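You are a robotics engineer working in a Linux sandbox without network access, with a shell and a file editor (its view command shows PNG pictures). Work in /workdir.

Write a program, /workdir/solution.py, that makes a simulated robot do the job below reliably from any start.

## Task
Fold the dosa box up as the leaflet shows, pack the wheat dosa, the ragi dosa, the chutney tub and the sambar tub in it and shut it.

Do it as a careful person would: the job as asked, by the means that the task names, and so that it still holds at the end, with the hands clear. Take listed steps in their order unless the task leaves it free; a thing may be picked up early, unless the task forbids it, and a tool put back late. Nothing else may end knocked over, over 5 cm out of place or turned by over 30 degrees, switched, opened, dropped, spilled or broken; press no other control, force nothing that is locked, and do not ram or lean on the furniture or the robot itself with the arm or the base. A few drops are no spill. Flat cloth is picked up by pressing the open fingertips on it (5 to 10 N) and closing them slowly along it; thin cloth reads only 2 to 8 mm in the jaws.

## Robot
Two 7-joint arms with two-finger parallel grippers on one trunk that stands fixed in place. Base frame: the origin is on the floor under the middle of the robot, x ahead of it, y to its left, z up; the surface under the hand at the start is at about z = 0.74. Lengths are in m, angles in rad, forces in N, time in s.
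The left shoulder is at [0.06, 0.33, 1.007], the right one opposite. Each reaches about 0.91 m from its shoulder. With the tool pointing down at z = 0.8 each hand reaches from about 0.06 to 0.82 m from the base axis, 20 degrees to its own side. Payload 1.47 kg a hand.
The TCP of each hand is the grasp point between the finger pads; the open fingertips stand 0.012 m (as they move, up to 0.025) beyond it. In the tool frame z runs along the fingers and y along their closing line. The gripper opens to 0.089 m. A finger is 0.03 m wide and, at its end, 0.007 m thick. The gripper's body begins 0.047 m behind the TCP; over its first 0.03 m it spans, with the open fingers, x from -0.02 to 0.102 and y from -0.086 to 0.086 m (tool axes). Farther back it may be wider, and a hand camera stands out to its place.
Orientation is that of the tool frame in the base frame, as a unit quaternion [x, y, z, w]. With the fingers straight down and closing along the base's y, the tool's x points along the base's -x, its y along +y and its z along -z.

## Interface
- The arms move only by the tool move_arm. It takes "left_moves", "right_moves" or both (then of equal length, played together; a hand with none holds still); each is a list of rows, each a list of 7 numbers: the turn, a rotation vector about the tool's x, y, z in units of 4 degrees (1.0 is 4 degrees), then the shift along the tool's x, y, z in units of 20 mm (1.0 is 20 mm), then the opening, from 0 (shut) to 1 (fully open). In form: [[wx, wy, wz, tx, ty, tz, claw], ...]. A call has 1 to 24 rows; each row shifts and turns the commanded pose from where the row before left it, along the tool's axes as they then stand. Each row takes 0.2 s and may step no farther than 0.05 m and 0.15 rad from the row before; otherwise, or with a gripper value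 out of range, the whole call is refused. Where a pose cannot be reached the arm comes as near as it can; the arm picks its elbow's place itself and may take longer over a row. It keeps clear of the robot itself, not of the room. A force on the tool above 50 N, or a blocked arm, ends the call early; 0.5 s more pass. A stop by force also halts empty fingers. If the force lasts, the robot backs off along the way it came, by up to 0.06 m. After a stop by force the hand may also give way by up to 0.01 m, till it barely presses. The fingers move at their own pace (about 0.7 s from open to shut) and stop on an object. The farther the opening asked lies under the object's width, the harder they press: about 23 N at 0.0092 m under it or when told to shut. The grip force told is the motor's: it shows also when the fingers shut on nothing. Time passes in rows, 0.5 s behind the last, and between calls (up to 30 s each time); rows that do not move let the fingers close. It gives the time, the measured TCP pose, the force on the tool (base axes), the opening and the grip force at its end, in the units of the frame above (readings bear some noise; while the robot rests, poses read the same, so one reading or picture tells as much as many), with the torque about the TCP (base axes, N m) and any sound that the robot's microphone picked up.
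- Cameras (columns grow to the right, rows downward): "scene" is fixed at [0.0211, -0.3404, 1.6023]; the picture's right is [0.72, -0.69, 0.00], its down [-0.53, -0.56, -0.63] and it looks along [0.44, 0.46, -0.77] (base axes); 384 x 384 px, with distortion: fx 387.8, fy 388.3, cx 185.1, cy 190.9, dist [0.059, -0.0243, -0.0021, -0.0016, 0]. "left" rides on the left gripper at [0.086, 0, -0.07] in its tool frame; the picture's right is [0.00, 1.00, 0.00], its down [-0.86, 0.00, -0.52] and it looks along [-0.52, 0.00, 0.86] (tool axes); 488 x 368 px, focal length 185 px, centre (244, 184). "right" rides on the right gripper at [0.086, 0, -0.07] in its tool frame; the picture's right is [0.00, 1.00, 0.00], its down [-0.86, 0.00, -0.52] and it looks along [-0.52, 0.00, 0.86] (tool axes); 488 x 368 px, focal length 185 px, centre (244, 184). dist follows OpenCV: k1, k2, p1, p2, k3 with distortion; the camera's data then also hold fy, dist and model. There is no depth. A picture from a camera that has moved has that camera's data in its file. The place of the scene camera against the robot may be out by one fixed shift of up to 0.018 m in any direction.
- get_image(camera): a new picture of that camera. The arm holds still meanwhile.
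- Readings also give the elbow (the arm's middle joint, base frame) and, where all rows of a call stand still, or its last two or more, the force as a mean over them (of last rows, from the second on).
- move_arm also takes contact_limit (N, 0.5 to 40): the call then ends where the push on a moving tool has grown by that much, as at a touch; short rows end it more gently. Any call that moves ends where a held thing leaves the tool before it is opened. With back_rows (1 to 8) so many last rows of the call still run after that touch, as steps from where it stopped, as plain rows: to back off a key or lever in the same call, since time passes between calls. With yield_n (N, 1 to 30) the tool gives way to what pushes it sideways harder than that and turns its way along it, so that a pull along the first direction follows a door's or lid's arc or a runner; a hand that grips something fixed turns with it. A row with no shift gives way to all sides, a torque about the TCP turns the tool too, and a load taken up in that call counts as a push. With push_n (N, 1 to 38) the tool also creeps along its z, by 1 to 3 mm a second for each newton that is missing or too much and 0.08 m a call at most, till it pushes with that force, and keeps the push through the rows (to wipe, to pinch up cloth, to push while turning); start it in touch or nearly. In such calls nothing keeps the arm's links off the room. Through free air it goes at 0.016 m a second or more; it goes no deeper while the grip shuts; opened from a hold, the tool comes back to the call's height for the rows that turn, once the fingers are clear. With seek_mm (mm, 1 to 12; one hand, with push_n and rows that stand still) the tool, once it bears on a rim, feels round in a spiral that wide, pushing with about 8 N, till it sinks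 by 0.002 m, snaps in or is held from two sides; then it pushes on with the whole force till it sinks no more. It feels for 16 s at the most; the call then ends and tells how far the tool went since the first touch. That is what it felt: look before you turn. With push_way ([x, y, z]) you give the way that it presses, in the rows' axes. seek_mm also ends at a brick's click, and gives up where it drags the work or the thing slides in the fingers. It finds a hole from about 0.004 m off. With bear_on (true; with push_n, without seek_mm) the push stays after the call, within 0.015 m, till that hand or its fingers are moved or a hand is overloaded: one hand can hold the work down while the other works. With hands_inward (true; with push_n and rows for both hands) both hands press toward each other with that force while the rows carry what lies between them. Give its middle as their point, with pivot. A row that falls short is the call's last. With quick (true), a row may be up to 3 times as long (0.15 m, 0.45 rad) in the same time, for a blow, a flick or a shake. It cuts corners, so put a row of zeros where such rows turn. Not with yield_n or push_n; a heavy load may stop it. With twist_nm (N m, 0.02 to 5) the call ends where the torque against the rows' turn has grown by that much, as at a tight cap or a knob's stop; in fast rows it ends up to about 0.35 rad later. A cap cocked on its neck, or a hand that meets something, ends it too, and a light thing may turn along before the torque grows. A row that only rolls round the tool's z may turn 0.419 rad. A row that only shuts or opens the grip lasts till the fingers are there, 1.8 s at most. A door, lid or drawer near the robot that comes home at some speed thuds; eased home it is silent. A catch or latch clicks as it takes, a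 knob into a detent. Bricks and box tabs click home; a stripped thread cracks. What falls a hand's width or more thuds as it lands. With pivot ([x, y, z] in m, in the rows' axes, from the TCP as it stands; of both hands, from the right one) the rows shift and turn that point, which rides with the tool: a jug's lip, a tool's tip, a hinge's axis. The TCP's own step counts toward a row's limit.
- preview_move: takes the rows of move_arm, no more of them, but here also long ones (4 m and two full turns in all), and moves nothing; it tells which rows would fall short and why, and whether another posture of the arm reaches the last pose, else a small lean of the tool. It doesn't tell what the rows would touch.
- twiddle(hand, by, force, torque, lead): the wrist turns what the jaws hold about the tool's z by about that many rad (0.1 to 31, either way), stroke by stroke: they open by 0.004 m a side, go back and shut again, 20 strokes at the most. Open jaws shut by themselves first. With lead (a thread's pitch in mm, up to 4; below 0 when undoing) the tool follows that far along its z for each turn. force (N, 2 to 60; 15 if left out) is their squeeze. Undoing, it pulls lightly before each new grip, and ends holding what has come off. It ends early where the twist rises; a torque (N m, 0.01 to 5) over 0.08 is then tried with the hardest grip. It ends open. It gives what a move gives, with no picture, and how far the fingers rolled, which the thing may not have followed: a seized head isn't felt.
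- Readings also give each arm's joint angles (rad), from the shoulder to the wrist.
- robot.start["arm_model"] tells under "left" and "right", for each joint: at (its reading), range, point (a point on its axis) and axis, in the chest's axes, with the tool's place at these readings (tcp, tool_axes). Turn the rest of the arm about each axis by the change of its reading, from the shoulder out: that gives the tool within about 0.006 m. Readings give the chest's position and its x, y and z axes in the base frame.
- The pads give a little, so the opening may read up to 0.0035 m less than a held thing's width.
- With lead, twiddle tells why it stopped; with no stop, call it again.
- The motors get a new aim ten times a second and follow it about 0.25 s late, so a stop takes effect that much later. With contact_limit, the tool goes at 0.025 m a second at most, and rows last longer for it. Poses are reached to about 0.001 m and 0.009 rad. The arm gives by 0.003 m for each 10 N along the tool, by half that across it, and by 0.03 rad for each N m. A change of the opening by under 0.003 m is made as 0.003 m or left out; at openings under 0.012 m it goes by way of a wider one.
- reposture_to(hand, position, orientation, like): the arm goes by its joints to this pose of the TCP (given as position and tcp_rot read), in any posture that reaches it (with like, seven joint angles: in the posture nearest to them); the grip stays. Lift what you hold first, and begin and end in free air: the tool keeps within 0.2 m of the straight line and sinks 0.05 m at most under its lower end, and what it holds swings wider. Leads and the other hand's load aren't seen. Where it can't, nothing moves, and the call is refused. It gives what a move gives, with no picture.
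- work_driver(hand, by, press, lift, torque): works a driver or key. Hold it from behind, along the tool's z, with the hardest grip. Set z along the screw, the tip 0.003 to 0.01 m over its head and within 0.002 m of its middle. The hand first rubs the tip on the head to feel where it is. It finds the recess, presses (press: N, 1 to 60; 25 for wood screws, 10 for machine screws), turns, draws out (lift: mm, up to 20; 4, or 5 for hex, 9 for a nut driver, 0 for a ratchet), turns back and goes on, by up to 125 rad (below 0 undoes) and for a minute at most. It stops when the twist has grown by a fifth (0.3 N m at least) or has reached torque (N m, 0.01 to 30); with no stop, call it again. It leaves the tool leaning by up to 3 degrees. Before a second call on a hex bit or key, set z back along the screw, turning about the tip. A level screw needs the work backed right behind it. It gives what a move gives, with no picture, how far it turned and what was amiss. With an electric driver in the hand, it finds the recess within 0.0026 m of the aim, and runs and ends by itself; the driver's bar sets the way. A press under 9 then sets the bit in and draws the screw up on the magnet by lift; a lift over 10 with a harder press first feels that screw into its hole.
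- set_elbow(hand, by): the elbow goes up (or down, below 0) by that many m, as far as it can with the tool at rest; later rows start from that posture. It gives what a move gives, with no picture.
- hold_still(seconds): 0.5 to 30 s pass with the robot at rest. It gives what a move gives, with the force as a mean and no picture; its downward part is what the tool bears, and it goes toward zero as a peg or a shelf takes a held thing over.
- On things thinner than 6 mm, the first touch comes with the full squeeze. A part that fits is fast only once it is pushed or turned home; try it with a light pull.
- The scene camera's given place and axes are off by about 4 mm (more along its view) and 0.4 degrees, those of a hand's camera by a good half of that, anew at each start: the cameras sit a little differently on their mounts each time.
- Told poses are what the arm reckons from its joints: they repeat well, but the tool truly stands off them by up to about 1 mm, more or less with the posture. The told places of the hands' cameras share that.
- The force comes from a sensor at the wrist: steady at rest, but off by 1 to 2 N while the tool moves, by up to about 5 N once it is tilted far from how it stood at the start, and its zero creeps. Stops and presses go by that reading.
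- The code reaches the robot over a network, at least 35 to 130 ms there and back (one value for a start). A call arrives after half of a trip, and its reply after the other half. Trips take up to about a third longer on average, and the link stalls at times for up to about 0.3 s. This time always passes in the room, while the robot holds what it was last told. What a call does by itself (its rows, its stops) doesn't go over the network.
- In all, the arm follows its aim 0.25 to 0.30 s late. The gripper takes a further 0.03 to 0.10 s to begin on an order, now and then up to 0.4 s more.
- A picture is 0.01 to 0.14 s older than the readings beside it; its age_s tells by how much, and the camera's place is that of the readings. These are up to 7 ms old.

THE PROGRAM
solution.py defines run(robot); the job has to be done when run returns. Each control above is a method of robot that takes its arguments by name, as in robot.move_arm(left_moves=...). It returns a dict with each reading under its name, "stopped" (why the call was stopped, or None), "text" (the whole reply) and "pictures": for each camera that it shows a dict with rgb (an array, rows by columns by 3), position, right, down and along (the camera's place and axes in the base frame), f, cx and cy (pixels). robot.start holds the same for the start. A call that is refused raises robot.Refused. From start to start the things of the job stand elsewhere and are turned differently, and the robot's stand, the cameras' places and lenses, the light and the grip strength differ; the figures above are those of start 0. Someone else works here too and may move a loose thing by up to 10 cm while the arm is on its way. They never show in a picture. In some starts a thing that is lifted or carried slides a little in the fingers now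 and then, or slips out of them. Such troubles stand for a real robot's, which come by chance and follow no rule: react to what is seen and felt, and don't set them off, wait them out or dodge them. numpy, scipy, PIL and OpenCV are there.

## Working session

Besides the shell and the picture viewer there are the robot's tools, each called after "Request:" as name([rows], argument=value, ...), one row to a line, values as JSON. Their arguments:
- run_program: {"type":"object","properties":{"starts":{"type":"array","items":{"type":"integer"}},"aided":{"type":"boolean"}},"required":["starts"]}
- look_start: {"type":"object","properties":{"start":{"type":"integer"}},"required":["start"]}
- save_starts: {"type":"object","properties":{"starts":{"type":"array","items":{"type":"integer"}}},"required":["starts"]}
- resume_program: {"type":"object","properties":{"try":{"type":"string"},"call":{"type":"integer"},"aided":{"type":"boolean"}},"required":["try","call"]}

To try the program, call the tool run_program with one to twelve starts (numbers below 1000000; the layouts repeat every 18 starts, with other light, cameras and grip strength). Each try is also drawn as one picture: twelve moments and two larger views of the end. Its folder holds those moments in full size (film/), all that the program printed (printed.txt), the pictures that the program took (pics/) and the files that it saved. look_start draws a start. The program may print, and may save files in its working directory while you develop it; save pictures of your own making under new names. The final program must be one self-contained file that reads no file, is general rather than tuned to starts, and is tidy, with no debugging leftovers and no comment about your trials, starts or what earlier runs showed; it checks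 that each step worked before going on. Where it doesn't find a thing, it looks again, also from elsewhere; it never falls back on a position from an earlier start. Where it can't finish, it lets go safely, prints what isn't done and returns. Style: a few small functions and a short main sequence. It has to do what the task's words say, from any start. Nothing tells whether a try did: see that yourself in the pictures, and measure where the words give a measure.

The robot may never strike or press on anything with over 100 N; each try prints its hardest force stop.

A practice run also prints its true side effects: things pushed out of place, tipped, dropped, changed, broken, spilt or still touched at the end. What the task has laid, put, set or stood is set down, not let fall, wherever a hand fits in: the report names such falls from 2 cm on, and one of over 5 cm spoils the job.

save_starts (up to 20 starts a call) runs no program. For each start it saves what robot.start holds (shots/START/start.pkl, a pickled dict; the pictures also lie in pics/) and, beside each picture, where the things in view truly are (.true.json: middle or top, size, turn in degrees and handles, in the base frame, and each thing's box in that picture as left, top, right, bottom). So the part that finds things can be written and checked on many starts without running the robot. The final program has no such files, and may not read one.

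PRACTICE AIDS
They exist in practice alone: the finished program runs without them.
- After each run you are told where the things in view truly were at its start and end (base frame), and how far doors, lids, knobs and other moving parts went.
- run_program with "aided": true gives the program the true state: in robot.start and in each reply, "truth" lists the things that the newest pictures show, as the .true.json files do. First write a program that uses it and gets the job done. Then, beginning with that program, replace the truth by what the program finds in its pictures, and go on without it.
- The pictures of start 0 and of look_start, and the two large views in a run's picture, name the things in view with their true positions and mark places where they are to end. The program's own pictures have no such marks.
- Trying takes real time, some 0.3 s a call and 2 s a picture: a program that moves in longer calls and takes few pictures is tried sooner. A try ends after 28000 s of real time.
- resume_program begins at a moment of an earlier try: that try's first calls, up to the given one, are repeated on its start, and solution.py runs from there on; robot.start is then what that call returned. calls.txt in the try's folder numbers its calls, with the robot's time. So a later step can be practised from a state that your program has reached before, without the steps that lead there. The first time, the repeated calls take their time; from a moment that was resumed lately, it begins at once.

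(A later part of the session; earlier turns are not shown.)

```bash
cd /workdir && cat src/e_moves.py
```

```text
# ---------------------------------------------------------------- the moves

class Move:
    """One piece of work: its ways, the working hand's chief poses in each, and how it is performed.

    Its doubts are lists of the folds that it may leave behind; one of each list is picked by looking.
    """

    ways, helps, doubts, hands = [None], [], [], list(HALVES)

    def leeway(self, cell, places, how):
        return np.inf

    def outcome(self, box):
        """The box as it should be afterwards."""
        return box

    def done(self, box):
        return True


def fits_beside(box, pose):
    """Whether the hand's body is clear of the box."""
    return gap(np.c_[pose.p + Chain.HAND[1:, :3] @ pose.R.T, Chain.HAND[1:, 3]], box.balls()) > -0.005


class Held(Move):
    """A move for which the other hand presses the card onto the table at one of some spots."""

    push = np.zeros(3)

    def hold_at(self, *spots):
        self.helps = list(product(spots, range(0, 360, 45)))

    def helping(self, box, aid):
        spot, toward = aid
        R = box.attitude(toward, toward, 15)
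        return [tips_at(box.at(*spot, CARD + 0.006), R, 0.0)]

    def admits(self, box, aid):
        return fits_beside(box, *self.helping(box, aid))

    def brace(self, arm, box, aid):
        arm.go(*self.helping(box, aid))
        arm.bear(box.R @ self.push)


class Fork:
    """Poses of open fingers whose narrow sides face a crease: r runs outward from it, z up from the table."""

    WIDTH = 0.05

    def __init__(self, box, name, inward, along):
        panel = PANELS[name]
        self.out, self.along = box.R @ heading(panel.out), box.R @ heading(panel.out + 90)
        self.o = box.at(*panel.hinge, 0) + along * self.along
        self.R, self.side = box.attitude(panel.out + 180 * inward), 1 if inward else -1

    def pose(self, r, z, finger=0, roll=0.0, yaw=0.0):
        across = finger * (self.WIDTH / 2 + 0.0025)
        return tips_at(self.o + r * self.out + across * self.along + z * Z, rot(Z, yaw) @ rot(self.out, roll) @ self.R,
                       self.WIDTH, 0.015 * self.side, across * np.sign(self.along @ self.R[:, 1]))

    def arc(self, radius, deg):
        """Against the outer face of the panel, which stands at this angle."""
        return self.pose(radius * cos(deg) + CARD / 2 * sin(deg), CARD / 2 * (1 - cos(deg)) + radius * sin(deg))

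    def offset(self, arm, *place):
        return arm.pose().p - self.pose(*place).p


def press_edge(arm, fork, length, first, push):
    """Feel for the table beside a panel, then press one finger on the panel's edge; gives how far out that was."""
    arm.go(fork.pose(length + 0.009, 0.005, *first))
    arm.sync()
    arm.run(fork.pose(length + 0.009, -0.004, *first), step=0.001, contact_limit=3)
    floor = fork.offset(arm, length + 0.009, 0, *first)[2]
    if floor > 0.002:
        raise Trouble("the fingers did not come down on the table")
    arm.sync()
    rises = 0.0003 * push["push_n"] * max((arm.aim.p - arm.chain.shoulder) @ fork.out, 0)  # as the arm gives
    fork.o = fork.o + (floor - rises) * Z
    arm.go(fork.pose(length + 0.009, 0.0002 + rises, *first), fork.pose(length + 0.002, 0.0002 + rises, *first))
    arm.go(fork.pose(length + 0.002, 0.0002, *first), STAY, STAY, **push)
    for _ in range(5):
        felt = fork.offset(arm, length, 0, *first) @ fork.out
        if felt < -0.008:
            break
        if arm.force() @ fork.out > 0.75 * push["push_n"]:
            return felt
        arm.go(STAY, STAY, STAY, **push)
    raise Trouble("the finger missed the card's edge")


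def lift_edge(arm, fork, length, force, rise):
    """Raise a flat panel: one finger presses on its edge and rises, then the other takes over from lower down."""
    roll, yaw = np.degrees(np.array([rise, 0.0035]) / (fork.WIDTH + 0.005))
    push = dict(push_n=force, push_way=[fork.side, 0, 0])
    felt = press_edge(arm, fork, length, (1, 0, yaw), push)

    def out(z):
        return 0.002 + np.sqrt(length ** 2 - z ** 2)

    arm.go(*[fork.pose(out(rise * t), 0.0002 + 1.06 * rise * t, 1, roll * t, yaw)
             for t in (0.05, 0.15, 0.3, 0.5, 0.75, 1)], **push)
    arm.go(*[fork.pose(out(rise), 0.0002 + 1.06 * rise, 1, roll, yaw * t) for t in (0.5, 0)],
           *[fork.pose(out(rise), 0.0008, -1, roll, -yaw * t) for t in (0.3, 0.6, 1)], **push)
    heights = rise + (length * sin(48) - rise) * np.linspace(0, 1, 8 + int(length / 0.018))[1:] ** (1 + 1.6 * length)
    arm.go(*[fork.pose(out(z), z - rise + 0.0008, -1, roll * max(0, 1 - k / 3), -yaw * np.clip(2 - k / 3, 0, 1))
             for k, z in enumerate(heights, 1)], **push)
    arm.sync()
    fork.o = fork.o + felt * fork.out


class Crease(Held):
    """Raise a panel and bend it so far past its angle that it springs back to it."""

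    def __init__(self, name, length, force, peak, dwell, rest, spots, shifts=(0,)):
        self.name, self.length, self.force, self.peak, self.dwell, self.rest = name, length, force, peak, dwell, rest
        self.ways = [(inward, along) for along in shifts for inward in (False, True)]
        self.push = -4 * heading(PANELS[name].out)
        self.doubts = [[{name: a} for a in np.arange(0, 115, 2.5)]]
        self.hold_at(*spots)

    def poses(self, box, how):
        fork = Fork(box, self.name, *how)
        return [fork.pose(self.length + 0.009, 0.005), fork.arc(self.length - 0.01, self.peak)]

    def perform(self, arm, box, how):
        fork, radius, angle = Fork(box, self.name, *how), self.length - 0.0095, box.folds.get(self.name, 0)
        if angle < 40:
            lift_edge(arm, fork, self.length, self.force, 0.005 if self.length < 0.06 else 0.01)
        else:
            arm.go(fork.pose(self.length + 0.009, 0.03), fork.arc(radius, min(angle - 15, 50)), step=0.02)
        way = [fork.arc(radius, a) for a in np.linspace(65, self.peak, 2 + int((self.peak - 65) / 20))]
        arm.go(*way, step=0.008)
        arm.wait(self.dwell)
        arm.go(*way[::-1], fork.pose(self.length, self.length + 0.01), step=0.02)

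    def outcome(self, box):
        ears = {name: -16 for name, panel in PANELS.items() if panel.parent == self.name and "ear" in name}
        return box.folded({self.name: self.rest, **ears})

    def done(self, box):
        return box.folds[self.name] > self.rest - 10


class Ears(Held):
    """Swing a standing side's two ears in with the shut fingers, then set the side upright again."""

    def __init__(self, half):
        self.g, self.half, self.peaks = HALVES[half], half, {"front": 145, "back": 145}
        self.ways = [self.g * camera for camera in (90, 45, 135, 0, 180, -90, -45, -135)]
        self.doubts = [[{f"{half} {ear} ear": a} for a in np.arange(-20, 125, 3.5)] for ear in self.peaks]
        self.hold_at(*[(u, -0.045 * self.g) for u in (0, 0.04, -0.04)])

    def against(self, box, camera, spot, normal, lean_to=0, lean=0):
        """The shut fingertips beside a spot of the card that faces this way."""
        block = attitude(camera)
        aside = block @ (np.tanh(4 * normal @ block) * [0.015, 0.0065, 0])
        return tips_at(box.at(*(spot + CARD / 2 * normal + aside)), box.attitude(camera, lean_to, lean), 0.0)

    def ear(self, box, camera, end, deg, z=0.01):
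        mirror = np.array([end, self.g, 1])
        spot = np.array([0.0833, 0.1022, z]) + 0.036 * heading(-deg)
        return self.against(box, camera, mirror * spot, mirror * heading(90 - deg), 90 - 90 * end, 6)

    def poses(self, box, camera):
        return [self.ear(box, camera, end, deg, z) for end in (-1, 1)
                for deg, z in ((-40, 0.075), (-40, 0.01), (145, 0.01), (60, 0.075))]

    def perform(self, arm, box, camera):
        for ear, peak in self.peaks.items():
            def at(deg, z=0.01):
                return self.ear(box, camera, 1 if ear == "back" else -1, deg, z)
            arm.go(at(-40, 0.075), at(-40), step=0.03)
            arm.go(*map(at, (-15, 10, 35, 60, 75, 90, 105, 120, 133, peak)), step=0.01)
            arm.wait(4)
            arm.go(*map(at, (120, 105, 90, 75, 65)), at(60, 0.075), step=0.02)
        way = [self.against(box, camera, np.array([0, self.g * (0.1 + r), z]), self.g * Y)
               for r, z in ((0.025, 0.075), (0.025, 0.035), (0.01, 0.035), (0, 0.035))]
        arm.go(*way[:3])
        arm.run(way[3], step=0.003, contact_limit=3)
        arm.go(*way[1::-1])

    def outcome(self, box):
        return box.folded({f"{self.half} {ear} ear": 83 for ear in self.peaks})

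    def done(self, box):
        self.peaks = {ear: peak for ear, peak in self.peaks.items() if box.folds[f"{self.half} {ear} ear"] < 74}
        return not self.peaks


class Roll(Held):
    """Push the raised front wall upright, roll the inner wall down behind it and press its tabs home."""

    STRIP = ("front wall", "wall top", "inner wall")
    OVER = ((92, 62, 0), (66, 70, 0), (40, 86, 0), (8, 93, 0), (-10, 92, 0), (-23, 85, 0), (-25, 72, 0), (-27, 52, 0),
            (-26, 52, 42), (-27, 44, 38), (-26, 36, 33))
    ROUND = ((-30, 75, 70), (-30, 36, 70), (-67.5, 40, 70), (-67.5, 49, 70), (-27, 49, 30))  # if it is curled already
    DOWN = ((-26, 28, 29), (-27, 17, 29), (-28, 10, 30))

    ways, push = [90, -90], 2 * X

    def __init__(self):
        curls = [(a, *curl) for a in range(12, 64, 3) for curl in ((0, 0), (54, 24), (54, 55))]
        self.doubts = [[dict(zip(self.STRIP, angles)) for angles in [*curls, (90, 90, 90)]]]
        self.hold_at((0.035, -0.035), (0.035, 0.035), (0.05, 0))

    def finger(self, box, camera, r, z, w, v=0.0):
        """The inner fingertip r outside the front crease and z over the table, at the opening w; all in mm."""
        return tips_at(box.at(-END - (r + w / 2) / 1000, v, z / 1000), box.attitude(camera), w / 1000)

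    def poses(self, box, camera):
        return [self.finger(box, camera, *spot) for spot in (self.OVER[0], self.OVER[7], self.DOWN[-1])]

    def perform(self, arm, box, camera):
        def at(*spot):
            return self.finger(box, camera, *spot)

        clicks = arm.readings["clicks"]
        way = [at(*spot) for spot in (self.ROUND if box.folds.get("inner wall", 0) > 40 else self.OVER)]
        arm.go(Pose(w=way[0].w), way[0])
        arm.go(*way[1:-3], step=0.008)
        arm.go(*way[-3:], *[at(*spot) for spot in self.DOWN], step=0.003)
        self.squeeze(arm, box, at)
        arm.go(Pose(w=0.04))
        arm.go(at(-23, 70, 40))
        for v in (0, 0.05, -0.05):
            arm.go(at(-3.5, 70, 0, v), STAY, STAY, at(-3.5, 57, 0, v))
            if not arm.run(at(-3.5, 44, 0, v), contact_limit=5):
                raise Trouble("the front wall sprang back")
            arm.go(*[STAY] * 6, push_n=25)
            arm.sync()
            if arm.readings["clicks"] >= clicks + 2:
                break
            arm.go(at(-3.5, 70, 0, v))

    def squeeze(self, arm, box, at):
        """Pinch the two walls together in several bites, lifting the tabs over the base."""
        for _ in range(8):
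            w = 1000 * arm.pose().w
            if w < 11:
                return
            bite = [at(5.5 - less, z, less)._replace(w=max(less / 1000 - 0.01, 0))
                    for less, z in np.linspace((w - 2, 7.5), (max(w - 12, 9), 14), 6)]
            if arm.run(at(-w, 7, w + 2.5), STAY) or arm.run(*bite, STAY):
                arm.other.sync()
                arm.other.bear(box.R @ self.push)
        raise Trouble("the inner wall does not come down")

    def outcome(self, box):
        return box.folded(dict.fromkeys([*self.STRIP, "left side", "right side", "left front ear", "right front ear"], 90))

    def done(self, box):
        return min(box.folds[name] for name in self.STRIP) > 80


def pinch(box, how, lean, tipped, w, back=0.0):
    """The fingers round a side wall of the tray, which is tipped backward by an angle."""
    g, camera = how
    turn, hinge = rot(box.R[:, 1], tipped), box.at(END, 0, CARD / 2)
    p, R, _ = tips_at(box.at(0.02 * lean / 45, g * SIDE, 0.019), box.attitude(camera, 180, lean), 0.0)
    return Pose(hinge + turn @ (p - back * R[:, 2] - hinge), turn @ R, w)


def grasp_wall(arm, open_pose):
    arm.go(open_pose, step=0.02)
    arm.go(Pose(w=0.0015))
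    if not 0.001 < arm.pose().w < 0.006:
        raise Trouble("the fingers did not get hold of the side wall")


class Slide(Move):
    """Take the box by a standing side and slide it to another place."""

    def __init__(self, box, goal):
        self.goal = goal
        self.ways = [(g, camera) for half, g in HALVES.items() for camera in (0, 180)
                     if box.folds.get(half + " side", 0) > 70]

    def poses(self, box, how):
        tipped = box.folds.get("base", 0)
        return [pinch(Box(place), how, tipped, tipped, 0.035) for place in np.linspace(box.place, self.goal, 4)]

    def perform(self, arm, box, how):
        way = self.poses(box, how)
        grasp_wall(arm, way[0])
        arm.go(*[pose._replace(w=None) for pose in way[1:]], STAY, step=0.015)
        arm.go(Pose(w=0.035))

    def outcome(self, box):
        return Box(self.goal, box.folds)


class Tip(Move):
    """Take the tray by a side and turn it about the back wall's crease, while the lid lies on the table."""

    ways = [(-1, 0), (1, 0)]

    def __init__(self, *angles):
        self.angles = angles
        self.doubts = [[{"base": a * lid_down, "back wall": a} for a in np.arange(0, 60, 2) for lid_down in (0, 1)]]

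    def poses(self, box, how):
        start = box.folds.get("base", 0)
        return [pinch(box, how, 45, start, 0.035, 0.05), *[pinch(box, how, 45, a, 0.035) for a in (start, *self.angles)]]

    def perform(self, arm, box, how):
        near, around = self.poses(box, how)[:2]
        arm.go(near)
        grasp_wall(arm, around)
        for start, end in zip((box.folds.get("base", 0), *self.angles), self.angles):
            arm.go(*[pinch(box, how, 45, a, None) for a in np.linspace(start, end, 2 + int(abs(end - start) / 7))[1:]])
            arm.wait(2)
        arm.go(Pose(w=0.035))
        arm.go(pinch(box, how, 45, self.angles[-1], 0.035, 0.05))

    def outcome(self, box):
        if self.angles[-1]:
            return box.folded({"base": 32, "back wall": 32})
        return box.folded({"base": 0, "back wall": 28, "lid": -1})

    def done(self, box):
        return box.folds["back wall"] > 12 and (box.folds["base"] > 12) == (self.angles[-1] > 0)


def on_lid(box, phi, a):
    """A point of the lid's outer face, a from its crease, when lid and back wall together are turned by phi."""
    wall = min(90, phi - np.interp(phi, (35, 95), (0, 7)))
    return box.at(END + WALL * cos(wall) + a * cos(phi) + CARD / 2 * sin(phi), 0,
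                  CARD / 2 + WALL * sin(wall) + a * sin(phi) - CARD / 2 * cos(phi))


class Shut(Move):
    """One hand swings the lid over and backs the back wall; the other stops the box and guides the flap in."""

    ways, helps = [90, -90], [180, 0]
    doubts = [[{"back wall": a, "lid": b} for a in (*range(24, 60, 4), 89) for b in range(-4, 100, 4) if a < 80 or b > 60]]

    def forward(self, box, R):
        """Which way the tool's y runs toward the box's front."""
        return -np.sign(R[:, 1] @ box.R[:, 0])

    def ridge(self, box, camera, phi, away=0.0):
        """The shut fingers' back against the ridge between lid and flap."""
        lean, up = np.interp(phi, (21, 41), (12, 22)), np.interp(phi, (21, 41), (0.03, 0.02))
        R = box.attitude(camera, 0, lean)
        return tips_at(on_lid(box, phi, 0.164) + away * box.R[:, 0] + up * R[:, 2], R, 0.0,
                       y=self.forward(box, R) * (0.0055 + 0.2 * up))

    def face(self, box, camera, phi, a, lean, w):
        """The front fingertip on the lid."""
        R = box.attitude(camera, 0, lean)
        edge = w / 2 + 0.0055 * np.clip((180 - phi - lean) / 10, 0, 1)
        return tips_at(on_lid(box, phi, a), R, w, y=self.forward(box, R) * edge)

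    def clamp(self, box, camera, ajar, w, behind):
        """The rear fingertip behind the back wall, the front one on the lid."""
        depth = 0.0065 * cos(ajar) + CARD / 2 - (0.0055 + behind) * sin(ajar)
        R = box.attitude(camera, 0, ajar + np.degrees(np.arcsin(depth / w)))
        return tips_at(box.at(0.088 + behind, 0, 0.043), R, w, y=-self.forward(box, R) * w / 2)

    def stop(self, box, camera, u, z):
        return tips_at(box.at(u - 0.015, 0, z), box.attitude(camera), 0.0)

    def poses(self, box, camera):
        return [self.ridge(box, camera, box.folds["back wall"], 0.03), self.face(box, camera, 95, 0.143, 22, 0.0),
                self.face(box, camera, 122, 0.115, 22, 0.088), self.clamp(box, camera, 0, 0.074, 0)]

    def helping(self, box, camera):
        return [self.stop(box, camera, u, z) for u, z in ((-0.097, 0.035), (-0.118, 0.068))]

    def admits(self, box, camera):
        return True

    def brace(self, arm, box, camera):
        self.camera = camera
        arm.go(self.stop(box, camera, -0.097, 0.035), self.stop(box, camera, -0.089, 0.035), step=0.02)

    def perform(self, arm, box, camera):
        def guide(*spots, step=0.005):
            arm.other.go(*[self.stop(box, self.camera, *spot) for spot in spots], STAY, step=step)

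        start = box.folds["back wall"] + box.folds["lid"]
        arm.go(self.ridge(box, camera, start, 0.03))
        arm.go(*[self.ridge(box, camera, phi) for phi in np.linspace(start, 70, 8)],
               *[self.face(box, camera, phi, 0.143, 22, 0.0) for phi in (82, 95)], step=0.02)
        arm.go(self.face(box, camera, 108, 0.135, 22, 0.088), self.face(box, camera, 122, 0.115, 22, 0.088), step=0.008)
        guide((-0.1, 0.045), (-0.118, 0.068), step=0.04)
        arm.go(*[self.face(box, camera, *spot, 0.088) for spot in ((132, 0.1, 20), (144, 0.085, 18), (154, 0.074, 18))],
               self.clamp(box, camera, 19, 0.088, 0.009), step=0.008)
        box = Box(box.place - 0.004 * box.R[:, 0])
        arm.go(self.clamp(box, camera, 17.5, 0.074, 0), STAY, step=0.0015)
        guide((-0.105, 0.062), (-0.095, 0.06), (-0.085, 0.056), (-0.0755, 0.054))
        arm.go(self.clamp(box, camera, 8, 0.074, 0), STAY, step=0.002)
        guide((-0.09, 0.055), (-0.11, 0.07))
        arm.go(self.clamp(box, camera, -3, 0.074, 0), STAY, STAY, step=0.002)
        arm.by(box.R @ [0.005, 0, 0.02], step=0.02)

    def outcome(self, box):
        shut = dict.fromkeys(["left back ear", "right back ear", "left wing", "right wing", "flap"], 90)
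        return Box(box.place - 0.005 * box.R[:, 0], {**box.folds, **shut, "back wall": 89, "lid": 91})

    def done(self, box):
        return box.folds["lid"] > 85


def holding(food, point, camera):
    """The open fingers round a food whose underside is at this point."""
    return tips_at(point + 0.004 * Z, attitude(camera), food.width)._replace(w=food.width + 0.019)


class Lay(Move):
    """Set the foods down in the tray, coming from the board's side and with the camera away from the lid."""

    ways = [-90, -135, 180, 135, 90]

    def __init__(self, arm):
        self.hands = [arm.side]

    def leeway(self, cell, places, toward):
        return np.sum((cell.room.board_middle - places)[:, :2] * rot(Z, places[:, 2] + toward)[:, :2, 0], 1) - 0.27

    def poses(self, box, toward):
        spots = [0.19 * heading(toward) + Carry.HEIGHT * Z, *[(*food.spot, CARD) for food in FOODS.values()]]
        return [holding(FOODS["wheat dosa"], box.at(*spot), box.place[2] + 180) for spot in spots]


class Carry(Move):
    """Take a food and carry it, a little over the walls' height and round the lid, to over its spot in the tray."""

    HEIGHT = 0.068

    def __init__(self, arm, box, food, point, turn):
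        self.hands, self.food, self.point = [arm.side], food, point
        cameras = turn + np.array([0, 180]) if food.length > food.width else box.place[2] + np.arange(0, 360, 30)
        cameras = [camera for camera in cameras if fits_beside(box, holding(food, point, camera))] or cameras
        ways = [(camera, (box.place[2] + 180 - camera) % 360 - back) for camera in cameras for back in (0, 360)]
        self.ways = sorted([way for way in ways if abs(way[1]) < 300], key=lambda way: abs(way[1]))

    def poses(self, box, how):
        (u, v, _), spot, (camera, turn) = (self.point - box.o) @ box.R, self.food.spot, how
        round_lid = u > 0.03 and not in_tray(box, self.point)
        aside = np.copysign(0.19, v)
        via = [(u / 2 if abs(v) > 0.19 else u, aside), (0, aside)] if round_lid else np.linspace((u, v), spot, 4)[1:3]
        return [holding(self.food, self.point, camera)] + [
            holding(self.food, box.at(*place, self.HEIGHT), camera + share * turn)
            for place, share in zip([(u, v), *via, spot], (0, 0.5, 1, 1))]

    def grasp(self, arm, around):
        """Close the fingers in small steps, no further than it takes to hold the food."""
        arm.go(around, contact_limit=4)
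        for w in np.arange(self.food.width + 0.0033, self.food.width - 0.012, -0.0031):
            arm.go(Pose(w=w), STAY)
            if arm.read("gripper_force") > self.food.grip:
                return
        raise Trouble("the fingers found nothing to hold")


def carry(arm, way):
    arm.go(*[pose._replace(w=None) for pose in way], step=0.025, carrying=True)


def set_down(arm, pose):
    """Lower what the hand holds till it stands, and let go of it."""
    carry(arm, [Pose(pose.p + 0.028 * Z, pose.R)])
    why = arm.run(Pose(pose.p - 0.001 * Z), step=0.003, contact_limit=2.5, carrying=True)
    if "left the tool" in (why or ""):
        raise Trouble("the food slipped out of the fingers")
    arm.go(Pose(w=arm.aim.w + 0.012))
```

```bash
cd /workdir && cat src/g_job.py && cat src/z_dev.py
```

```text
# ---------------------------------------------------------------- the job

class Cell:
    """The arms and what is known of the box and the room."""

    def __init__(self, robot):
        readings = dict(robot.start)
        self.arms = left, right = [Arm(robot, readings, side) for side in HALVES]
        left.other, right.other = right, left
        self.box, self.room = Box((0.5, 0.1, 0)), None


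def refit(views, box, span):
    """The box as the pictures show it, sought within span if it is not where it was."""
    found = fit(views, box)
    if agreement(views, found) > 0.8:
        return found
    return max(found, fit(views, search(views, box, span)), key=lambda trial: agreement(views, trial))


def measure(cell, views, doubts=()):
    """Take the box's place and folds from these pictures and, for a doubtful fold, from closer by; or give False."""
    span = (0.12, 0.12, 32) if cell.room else (0.2, 0.3, 176)
    box = Box(refit(views, cell.box, span).place, cell.box.folds) if doubts else cell.box
    for trials in doubts:
        best, clarity = scan(views, box, trials)
        if clarity < 4:
            spot = best.rim()[RIM.panel == list(PANELS).index([*trials[0]][-1])].mean(0)
            arm = min(cell.arms, key=lambda arm: np.linalg.norm(arm.aim.p - spot))
            glance(cell, arm, spot, (0, 60, -60, 120, -120, 180))
            views = [*views, View(arm)]
            best = scan(views, box, trials)[0]
        box = best
    box = refit(views, box, span)
    if agreement(views, box) > 0.65:
        cell.box = box
    return cell.box is box


def survey(cell, doubts=()):
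    """Look over the whole table from high up; find the box and map what stands round it."""
    for x, y in ((0.37, 0.2), (0.43, 0.16), (0.33, 0.17)):
        travel(cell, {arm: Pose(np.array([x, HALVES[arm.side] * y, 1.08]), attitude(180), 0.0) for arm in cell.arms})
        views = [View(arm) for arm in cell.arms]
        if measure(cell, views, doubts):
            cell.room = Room(views, cell.box)
            return views
    raise Trouble("the box is not to be seen")


def get_bearings(cell):
    """Find the blank, and learn from views of it from all sides how the cameras sit on the hands."""
    for _ in range(3):
        views = survey(cell)
        for arm in cell.arms:
            for cameras in ((70, 110, -70, -110), (0, 30, -30)):
                glance(cell, arm, cell.box.at(0.03, 0, 0), cameras)
                views.append(View(arm))
        cell.box = fit(views, cell.box, calibrate=True)
        if min(agreement([view], cell.box) for view in views) > 0.65:
            cell.room = Room(views[:2], cell.box)
            return
    raise Trouble("the pictures of the blank do not agree")


def glance(cell, arm, spot, cameras, z=0.94):
    """Bring a hand's camera over a spot of the table, or as near to it as there is room."""
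    poses = [Pose(spot * LEVEL - back * X + z * Z, attitude(camera), 0.0) for back in (0, 0.05, 0.1) for camera in cameras]
    best = max(poses, key=lambda pose: min(margins(cell.room, arm, HERE, [pose])[0][0], AMPLE))
    travel(cell, {arm: best, arm.other: parked(arm.other)})


def track(cell, arms, doubts=()):
    """Measure the box anew from where these hands are; gives how far it has strayed."""
    before = cell.box
    if not measure(cell, [View(arm) for arm in arms], doubts):
        raise Trouble("the box is not where it was")
    return np.linalg.norm(cell.box.rim() - before.rim(), axis=1).max()


def take_up(cell, move):
    """Bring the hands over their places for a move, following the box if it strays."""
    for _ in range(3):
        margin, arm, how, aid = choose(cell, move)
        if margin < -0.01:
            break
        other = move.helping(cell.box, aid)[0] if move.helps else parked(arm.other)
        travel(cell, {arm: move.poses(cell.box, how)[0], arm.other: other})
        if track(cell, [arm]) < 0.015:
            return arm, how, aid
    raise Trouble("the hands cannot get at the box")


def withdraw(cell, *arms):
    for arm in arms:
        arm.unbear()
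        if arm.aim.p[2] < HOVER - 0.005:
            arm.run(over(arm.aim))


def carry_out(cell, move):
    arm, how, aid = take_up(cell, move)
    if move.helps:
        move.brace(arm.other, cell.box, aid)
        track(cell, [arm])
    move.perform(arm, cell.box, how)
    cell.box = move.outcome(cell.box)
    withdraw(cell, arm, arm.other)
    track(cell, cell.arms if move.helps else [arm], move.doubts)


def achieve(cell, move, later=()):
    """Make a move until the pictures show that it has worked; the later ones count if the box has to slide."""
    for _ in range(4):
        try:
            if not isinstance(move, Slide) and cell.box.can_slide() and choose(cell, move)[0] < 0.002:
                make_room(cell, [move, *later])
            carry_out(cell, move)
            if move.done(cell.box):
                return
        except Trouble as trouble:
            print("Trying again:", trouble)
            let_go(cell)
            survey(cell, move.doubts)
    raise Trouble("the card does not stay as it is folded")


def make_room(cell, moves):
    """Slide the box to where the hands can make these moves on it."""
    for _ in range(4):
        survey(cell)
        goal = place_for(cell, moves)
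        if apart(goal, cell.box.place) > 0.006:
            slides = [Slide(cell.box, cell.box.place + share * (goal - cell.box.place)) for share in (1, 0.7, 0.4)]
            achieve(cell, max(slides, key=lambda slide: min(choose(cell, slide)[0], 0)))
        if apart(goal, cell.box.place) < 0.012:
            return


def work(cell, moves):
    make_room(cell, moves)
    for k, move in enumerate(moves):
        achieve(cell, move, moves[k + 1:])


def let_go(cell):
    """Free both hands and raise them."""
    for arm in sorted(cell.arms, key=lambda arm: arm.give is not None):
        arm.sync()
        if arm.give is None and arm.read("gripper_force") > 2 and arm.pose().w > 0.001:
            arm.run(Pose(w=min(arm.pose().w + 0.02, FULL)))
        withdraw(cell, arm)


def spot_food(cell, view, food):
    return find_food(view, food, cell.room, cell.box)


def locate(cell, arm, name):
    """Look for a food from here, then from over the board and the tray, then from high up."""
    for spot, z in ((None, None), (cell.room.board_middle, 1.02), (cell.box.o, 0.94)):
        if z:
            glance(cell, arm, spot, (180, 150, 120, 90), z)
        found = spot_food(cell, View(arm), FOODS[name])
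        if found:
            return found
    for view in survey(cell):
        found = spot_food(cell, view, FOODS[name])
        if found:
            return found
    raise Trouble(f"the {name} is not to be seen")


def is_packed(box, food, point, turn):
    askew = abs(sin(turn - box.place[2])) * (food.length - food.width) / 2
    return np.all(np.abs(((point - box.o) @ box.R)[:2] - food.spot) + askew < 0.014)


def approach(cell, arm, food, found):
    """Bring the open hand close over a food, following it if it strays; gives the move and its poses."""
    for _ in range(5):
        move = Carry(arm, cell.box, food, *found)
        margin, _, how, _ = choose(cell, move)
        if margin < -0.02:
            break
        way = move.poses(cell.box, how)
        near = Pose(way[0].p + 0.055 * Z, way[0].R)
        if np.linalg.norm(near.p - arm.aim.p) < 0.012 and np.trace(near.R.T @ arm.aim.R) > 2.9:
            return move, way
        travel(cell, {arm: way[0], arm.other: parked(arm.other)})
        for pose in (near, over(near), over(near, 1.0)):
            arm.go(pose, STAY)
            found = spot_food(cell, View(arm), food)
            if found:
                break
        else:
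            break
        arm.go(near)
    raise Trouble("the hand cannot get at the food")


def fetch(cell, arm, food, found):
    """Take a food and set it down in the tray; if the tray has strayed, put it back."""
    move, way = approach(cell, arm, food, found)
    move.grasp(arm, way[0])
    carry(arm, way[1:])
    before = cell.box
    if not measure(cell, [View(arm)]) or apart(cell.box.place, before.place) > 0.01:
        carry(arm, way[:0:-1])
        set_down(arm, way[0])
        raise Trouble("the box has strayed")
    set_down(arm, holding(food, cell.box.at(*food.spot, CARD), cell.box.place[2] + 180))
    withdraw(cell, arm)


def put_in(cell, arm, name):
    """Pack a food, until it has been set down in the tray and is seen lying at its spot."""
    for _ in range(6):
        try:
            fetch(cell, arm, FOODS[name], locate(cell, arm, name))
            track(cell, [arm])
            if is_packed(cell.box, FOODS[name], *locate(cell, arm, name)):
                return
        except Trouble as trouble:
            print("Trying again:", trouble)
            let_go(cell)
            make_room(cell, [Lay(arm), Shut()])
    raise Trouble(f"the {name} does not get into the box")


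def side(half):
    spots = [(u, -0.04 * HALVES[half]) for u in (0, 0.05, -0.05)]
    return Crease(half + " side", 0.0485, 11, 154, 6, 87, spots, shifts=(0, 0.035, -0.035))


def front():
    return Crease("front wall", 0.1015, 7, 90, 3, 45, [(0.04, -0.04), (0.04, 0.04), (0.05, 0)])


def wing(half):
    return Crease(half + " wing", 0.0395, 8, 154, 5, 87, [(u, -0.045 * HALVES[half]) for u in (0.2275, 0.2)])


def flap():
    return Crease("flap", 0.04, 9, 120, 0.5, 60, [(0.2, v) for v in (0, 0.045, -0.045)])


def fold_tray(cell):
    first, second = sorted(map(side, HALVES), key=lambda move: -choose(cell, move)[0])
    achieve(cell, first)
    work(cell, [second, *map(Ears, HALVES), front(), Roll()])


def fold_lid(cell):
    work(cell, [Tip(88, 36), *map(wing, HALVES), flap(), Tip(0)])


def pack(cell):
    arm = min(cell.arms, key=lambda arm: np.linalg.norm(arm.chain.shoulder - cell.room.board_middle))
    make_room(cell, [Lay(arm), Shut()])
    missing = list(FOODS)
    for _ in range(3):
        for name in missing:
            put_in(cell, arm, name)
        glance(cell, arm, cell.box.o, (cell.box.place[2] + 180,))
        track(cell, [arm])
        missing = [name for name, food in FOODS.items() if not is_packed(cell.box, food, *locate(cell, arm, name))]
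        if not missing:
            return
    raise Trouble("the food does not stay in its places")


def shut(cell):
    achieve(cell, Shut())


STEPS = {"find the blank": get_bearings, "fold the sides, the ears and the front wall": fold_tray,
         "fold the back wall, the wings and the flap": fold_lid, "pack the food": pack, "shut the lid": shut}


def run(robot):
    cell = Cell(robot)
    for k, step in enumerate(STEPS.values()):
        try:
            step(cell)
        except Trouble as trouble:
            print(f"Stopped, as {trouble}. Not done: {', '.join(list(STEPS)[k:])}.")
            return let_go(cell)
    print("The box is folded, packed and shut.")


# ================================================================ development hooks (not in the final program)
import pickle, base64, time, traceback, zlib
np.set_printoptions(suppress=True, linewidth=200, precision=4)
STD = ("time", "left_", "right_", "chest", "stops so far", "taken", "left joints allow", "right joints allow")
LOG, PICS = [], []


import builtins
TAIL = []


def print(*a):
    text = " ".join(map(str, a))
    with open("log.txt", "a") as f:
        f.write(text + "\n")
    if not text.startswith("      #"):
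        TAIL.append(text)


class Spy:
    def __init__(self, robot, start, n):
        self.robot, self.start, self.n, self.Refused, self.t = robot, start, n, robot.Refused, 0
        self.last = dict(start)

    def __getattr__(self, name):
        def call(**kw):
            try:
                r = getattr(self.robot, name)(**kw)
            except self.Refused as e:
                self.n += 1
                print("   #%d REFUSED %s %s %s" % (self.n, name, str(e)[:300], kw if name != "move_arm" else ""))
                raise
            self.n += 1
            self.last.update(r)
            self.t = self.last.get("time", 0)
            odd = [l for l in r["text"].split("\n") if l and not l.startswith(STD) and "as much as was asked" not in l]
            if odd and name != "get_image":
                print("   #%d" % self.n, " | ".join(odd)[:230])
            if name == "move_arm":
                for s in HALVES:
                    if s + "_moves" in kw and CELL:
                        b = CELL[0].box
                        print("      #%d %s" % (self.n, s[0]), np.round((np.array(r[s + "_position"]) - b.o) @ b.R * 1000, 1), np.round(np.array(r[s + "_ft_force"]) @ b.R, 1), "w %.1f" % (r[s + "_grip_width"] * 1000), "g %.1f" % r[s + "_gripper_force"], "o", np.round(np.array(r[("left" if s == "right" else "right") + "_ft_force"]) @ b.R))
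            if name == "get_image":
                PICS.append(dict(n=self.n, side=kw["camera"], picture=r["pictures"][kw["camera"]], truth=things(r),
                                 readings={k: v for k, v in self.last.items() if k not in ("pictures", "truth", "text")}))
            return r
        return call


def things(r):
    t = r.get("truth") or []
    t = t["things"] if isinstance(t, dict) else t
    return {x["name"].replace("dosa box ", "").replace("lid ", ""): x for x in t}


def short(name):
    return "".join(w[0] for w in name.split()) if name != "base" else "TIP"


def true_box(box, pics):
    T = {}
    for p in pics:
        T.update(p["truth"])
    folds = {k: v["now"] for k, v in T.items() if "now" in v}
    if "dosa box" not in T:
        return None, folds
    b = T["dosa box"]
    if b["tilt"] > 3 and "lid" not in T:
        return None, folds
    if b["tilt"] > 3:
        ax = T["lid"]["axis"]
        yaw = np.degrees(np.arctan2(ax[1], ax[0])) + 90
        place = np.array(T["lid"]["pivot"]) - 0.1345 * heading(yaw)
        folds["base"] = b["tilt"]
    else:
        yaw, place = b["yaw"] + 90, np.array(b["centre"])
        far = [T[k]["pivot"] for k in ("flap", "wall top") if k in T and abs(T[k]["pivot"][2] - 0.7415) < 0.002]
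        if far:
            d = (np.array(far[0]) - place)[:2]
            a = np.degrees(np.arctan2(d[1], d[0]))
            yaw += (a - yaw + 90) % 180 - 90
    return np.r_[place[:2], box.place[2] + (yaw - box.place[2] + 180) % 360 - 180], folds


def report(cell, tag, pics):
    b = cell.box
    place, folds = true_box(b, pics)
    err = "" if place is None else "err %s" % np.round(np.r_[(np.r_[(b.place - place)[:2], 0] @ b.R)[:2] * 1000, (b.place - place)[2]], 1)
    names = [k for k in PANELS if b.folds.get(k, 0) or abs(folds.get(k, 0)) > 1.5]
    print("  #%d t%.0f %s (%.3f %.3f %.1f) %s " % (SPY[0].n, SPY[0].t, tag, *b.place, err) + " ".join(
        "%s %.0f%s" % (short(k), b.folds.get(k, 0), "/%.0f" % folds[k] if k in folds else "") for k in names))
    if CHEAT and place is not None:
        cell.box = Box(place, {**b.folds, **{k: a + 0.01 for k, a in folds.items() if b.folds.get(k, 0) % 90 or abs(a - b.folds.get(k, 0)) > 6}})


def watched(f, tag):
    def g(cell, *a, **kw):
        k, prior, t0 = len(PICS), cell.box, time.process_time()
        entry = dict(tag=tag, prior=(prior.place, prior.folds), doubts=a[1] if tag == "track" and len(a) > 1 else a[0] if tag == "survey" and a else [],
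                     mounts={arm.side: arm.mount.copy() for arm in cell.arms})
        try:
            out = f(cell, *a, **kw)
        except Trouble as e:
            print("   !!", tag, e)
            out = None
            if not (CHEAT and tag == "track"):
                raise
        finally:
            entry.update(pics=list(range(k, len(PICS))), post=(cell.box.place, cell.box.folds))
            LOG.append(entry)
            report(cell, "%s[%d]" % (tag, len(LOG) - 1), PICS[k:])
        if CHEAT and tag == "track":
            return np.linalg.norm((cell.box.place - prior.place) * [1, 1, 0.003])
        return out
    return g


def told(f):
    def g(cell, move):
        out = f(cell, move)
        print(" > %s %s: %s %s aid %s  (#%d)" % (type(move).__name__, getattr(move, "name", getattr(move, "half", getattr(move, "goal", ""))), out[0].side, out[1], out[2], SPY[0].n))
        return out
    return g


def spied(f):
    def g(cell, view, food):
        out = f(cell, view, food)
        name = [k for k in FOODS if FOODS[k] is food][0]
        t = PICS[-1]["truth"].get(name)
        LOG.append(dict(tag="food", name=name, pics=[len(PICS) - 1], mounts={arm.side: arm.mount.copy() for arm in cell.arms}, prior=(cell.box.place, cell.box.folds)))
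        print("  #%d food[%d] %s" % (SPY[0].n, len(LOG) - 1, name), out and (np.round(out[0], 3), round(out[1])), "true", t and (t["centre"], t["yaw"], t["tilt"]))
        if CHEAT:
            return t and (np.r_[t["centre"][:2], t["foot_top_z"][0] + 0.0003], t["yaw"])
        return out
    return g


spot_food = spied(spot_food)
track, survey, take_up = watched(track, "track"), watched(survey, "survey"), told(take_up)
STEPS["find the blank"] = watched(get_bearings, "bearings")
SPY, CELL = [], []


def state_of(cell):
    return dict(n=SPY[0].n, box=(cell.box.place, cell.box.folds), room=cell.room and vars(cell.room),
                arms=[(a.mount, a.aim.w) for a in cell.arms], white=[a.white for a in cell.arms], start={k: SPY[0].start[k] for k in ("arm_model", "chest axes", "chest position")})


def run(robot):
    saved = pickle.loads(zlib.decompress(base64.b64decode(STATE))) if STATE else None
    SPY[:] = [Spy(robot, {**robot.start, **(saved["start"] if saved else {})}, saved["n"] if saved else 0)]
    cell = Cell(SPY[0])
    CELL[:] = [cell]
    del LOG[:], PICS[:]
    if saved:
        cell.box = Box(*saved["box"])
        cell.room = Room.__new__(Room)
        vars(cell.room).update(saved["room"])
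        for a, (mount, w) in zip(cell.arms, saved["arms"]):
            a.mount, a.aim = mount, a.aim._replace(w=w)
        for a, white in zip(cell.arms, saved.get('white', ())):
            a.white = white
    states = {}
    try:
        if 'script' in globals():
            script(cell)
        for k, (what, step) in enumerate(STEPS.items()):
            if FIRST <= k <= LAST:
                states[k] = state_of(cell)
                print("== %d %s (#%d t%.0f)" % (k, what, SPY[0].n, SPY[0].t))
                step(cell)
        states[LAST + 1] = state_of(cell)
        print("== finished (#%d t%.0f)" % (SPY[0].n, SPY[0].t), "mounts", [np.round(a.mount * 1000, 1) for a in cell.arms])
    except (Trouble, robot.Refused) as e:
        print("STOPPED:", e)
        try:
            let_go(cell)
        except Exception as e:
            print("let_go failed", e)
    except Exception:
        print(traceback.format_exc())
    finally:
        builtins.print("\n".join([t[:90] for t in TAIL if t.startswith(("Trying", "   !!"))][:5] + [TAIL[-1][-600:]]))
        for p in PICS:
            p["picture"] = {**p["picture"], "rgb": cv2.imencode(".png", np.asarray(p["picture"]["rgb"]))[1]}
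        pickle.dump(dict(log=LOG, pics=PICS, states=states, start={k: v for k, v in SPY[0].start.items() if k not in ("pictures",)}), open("log.pkl", "wb"))
```

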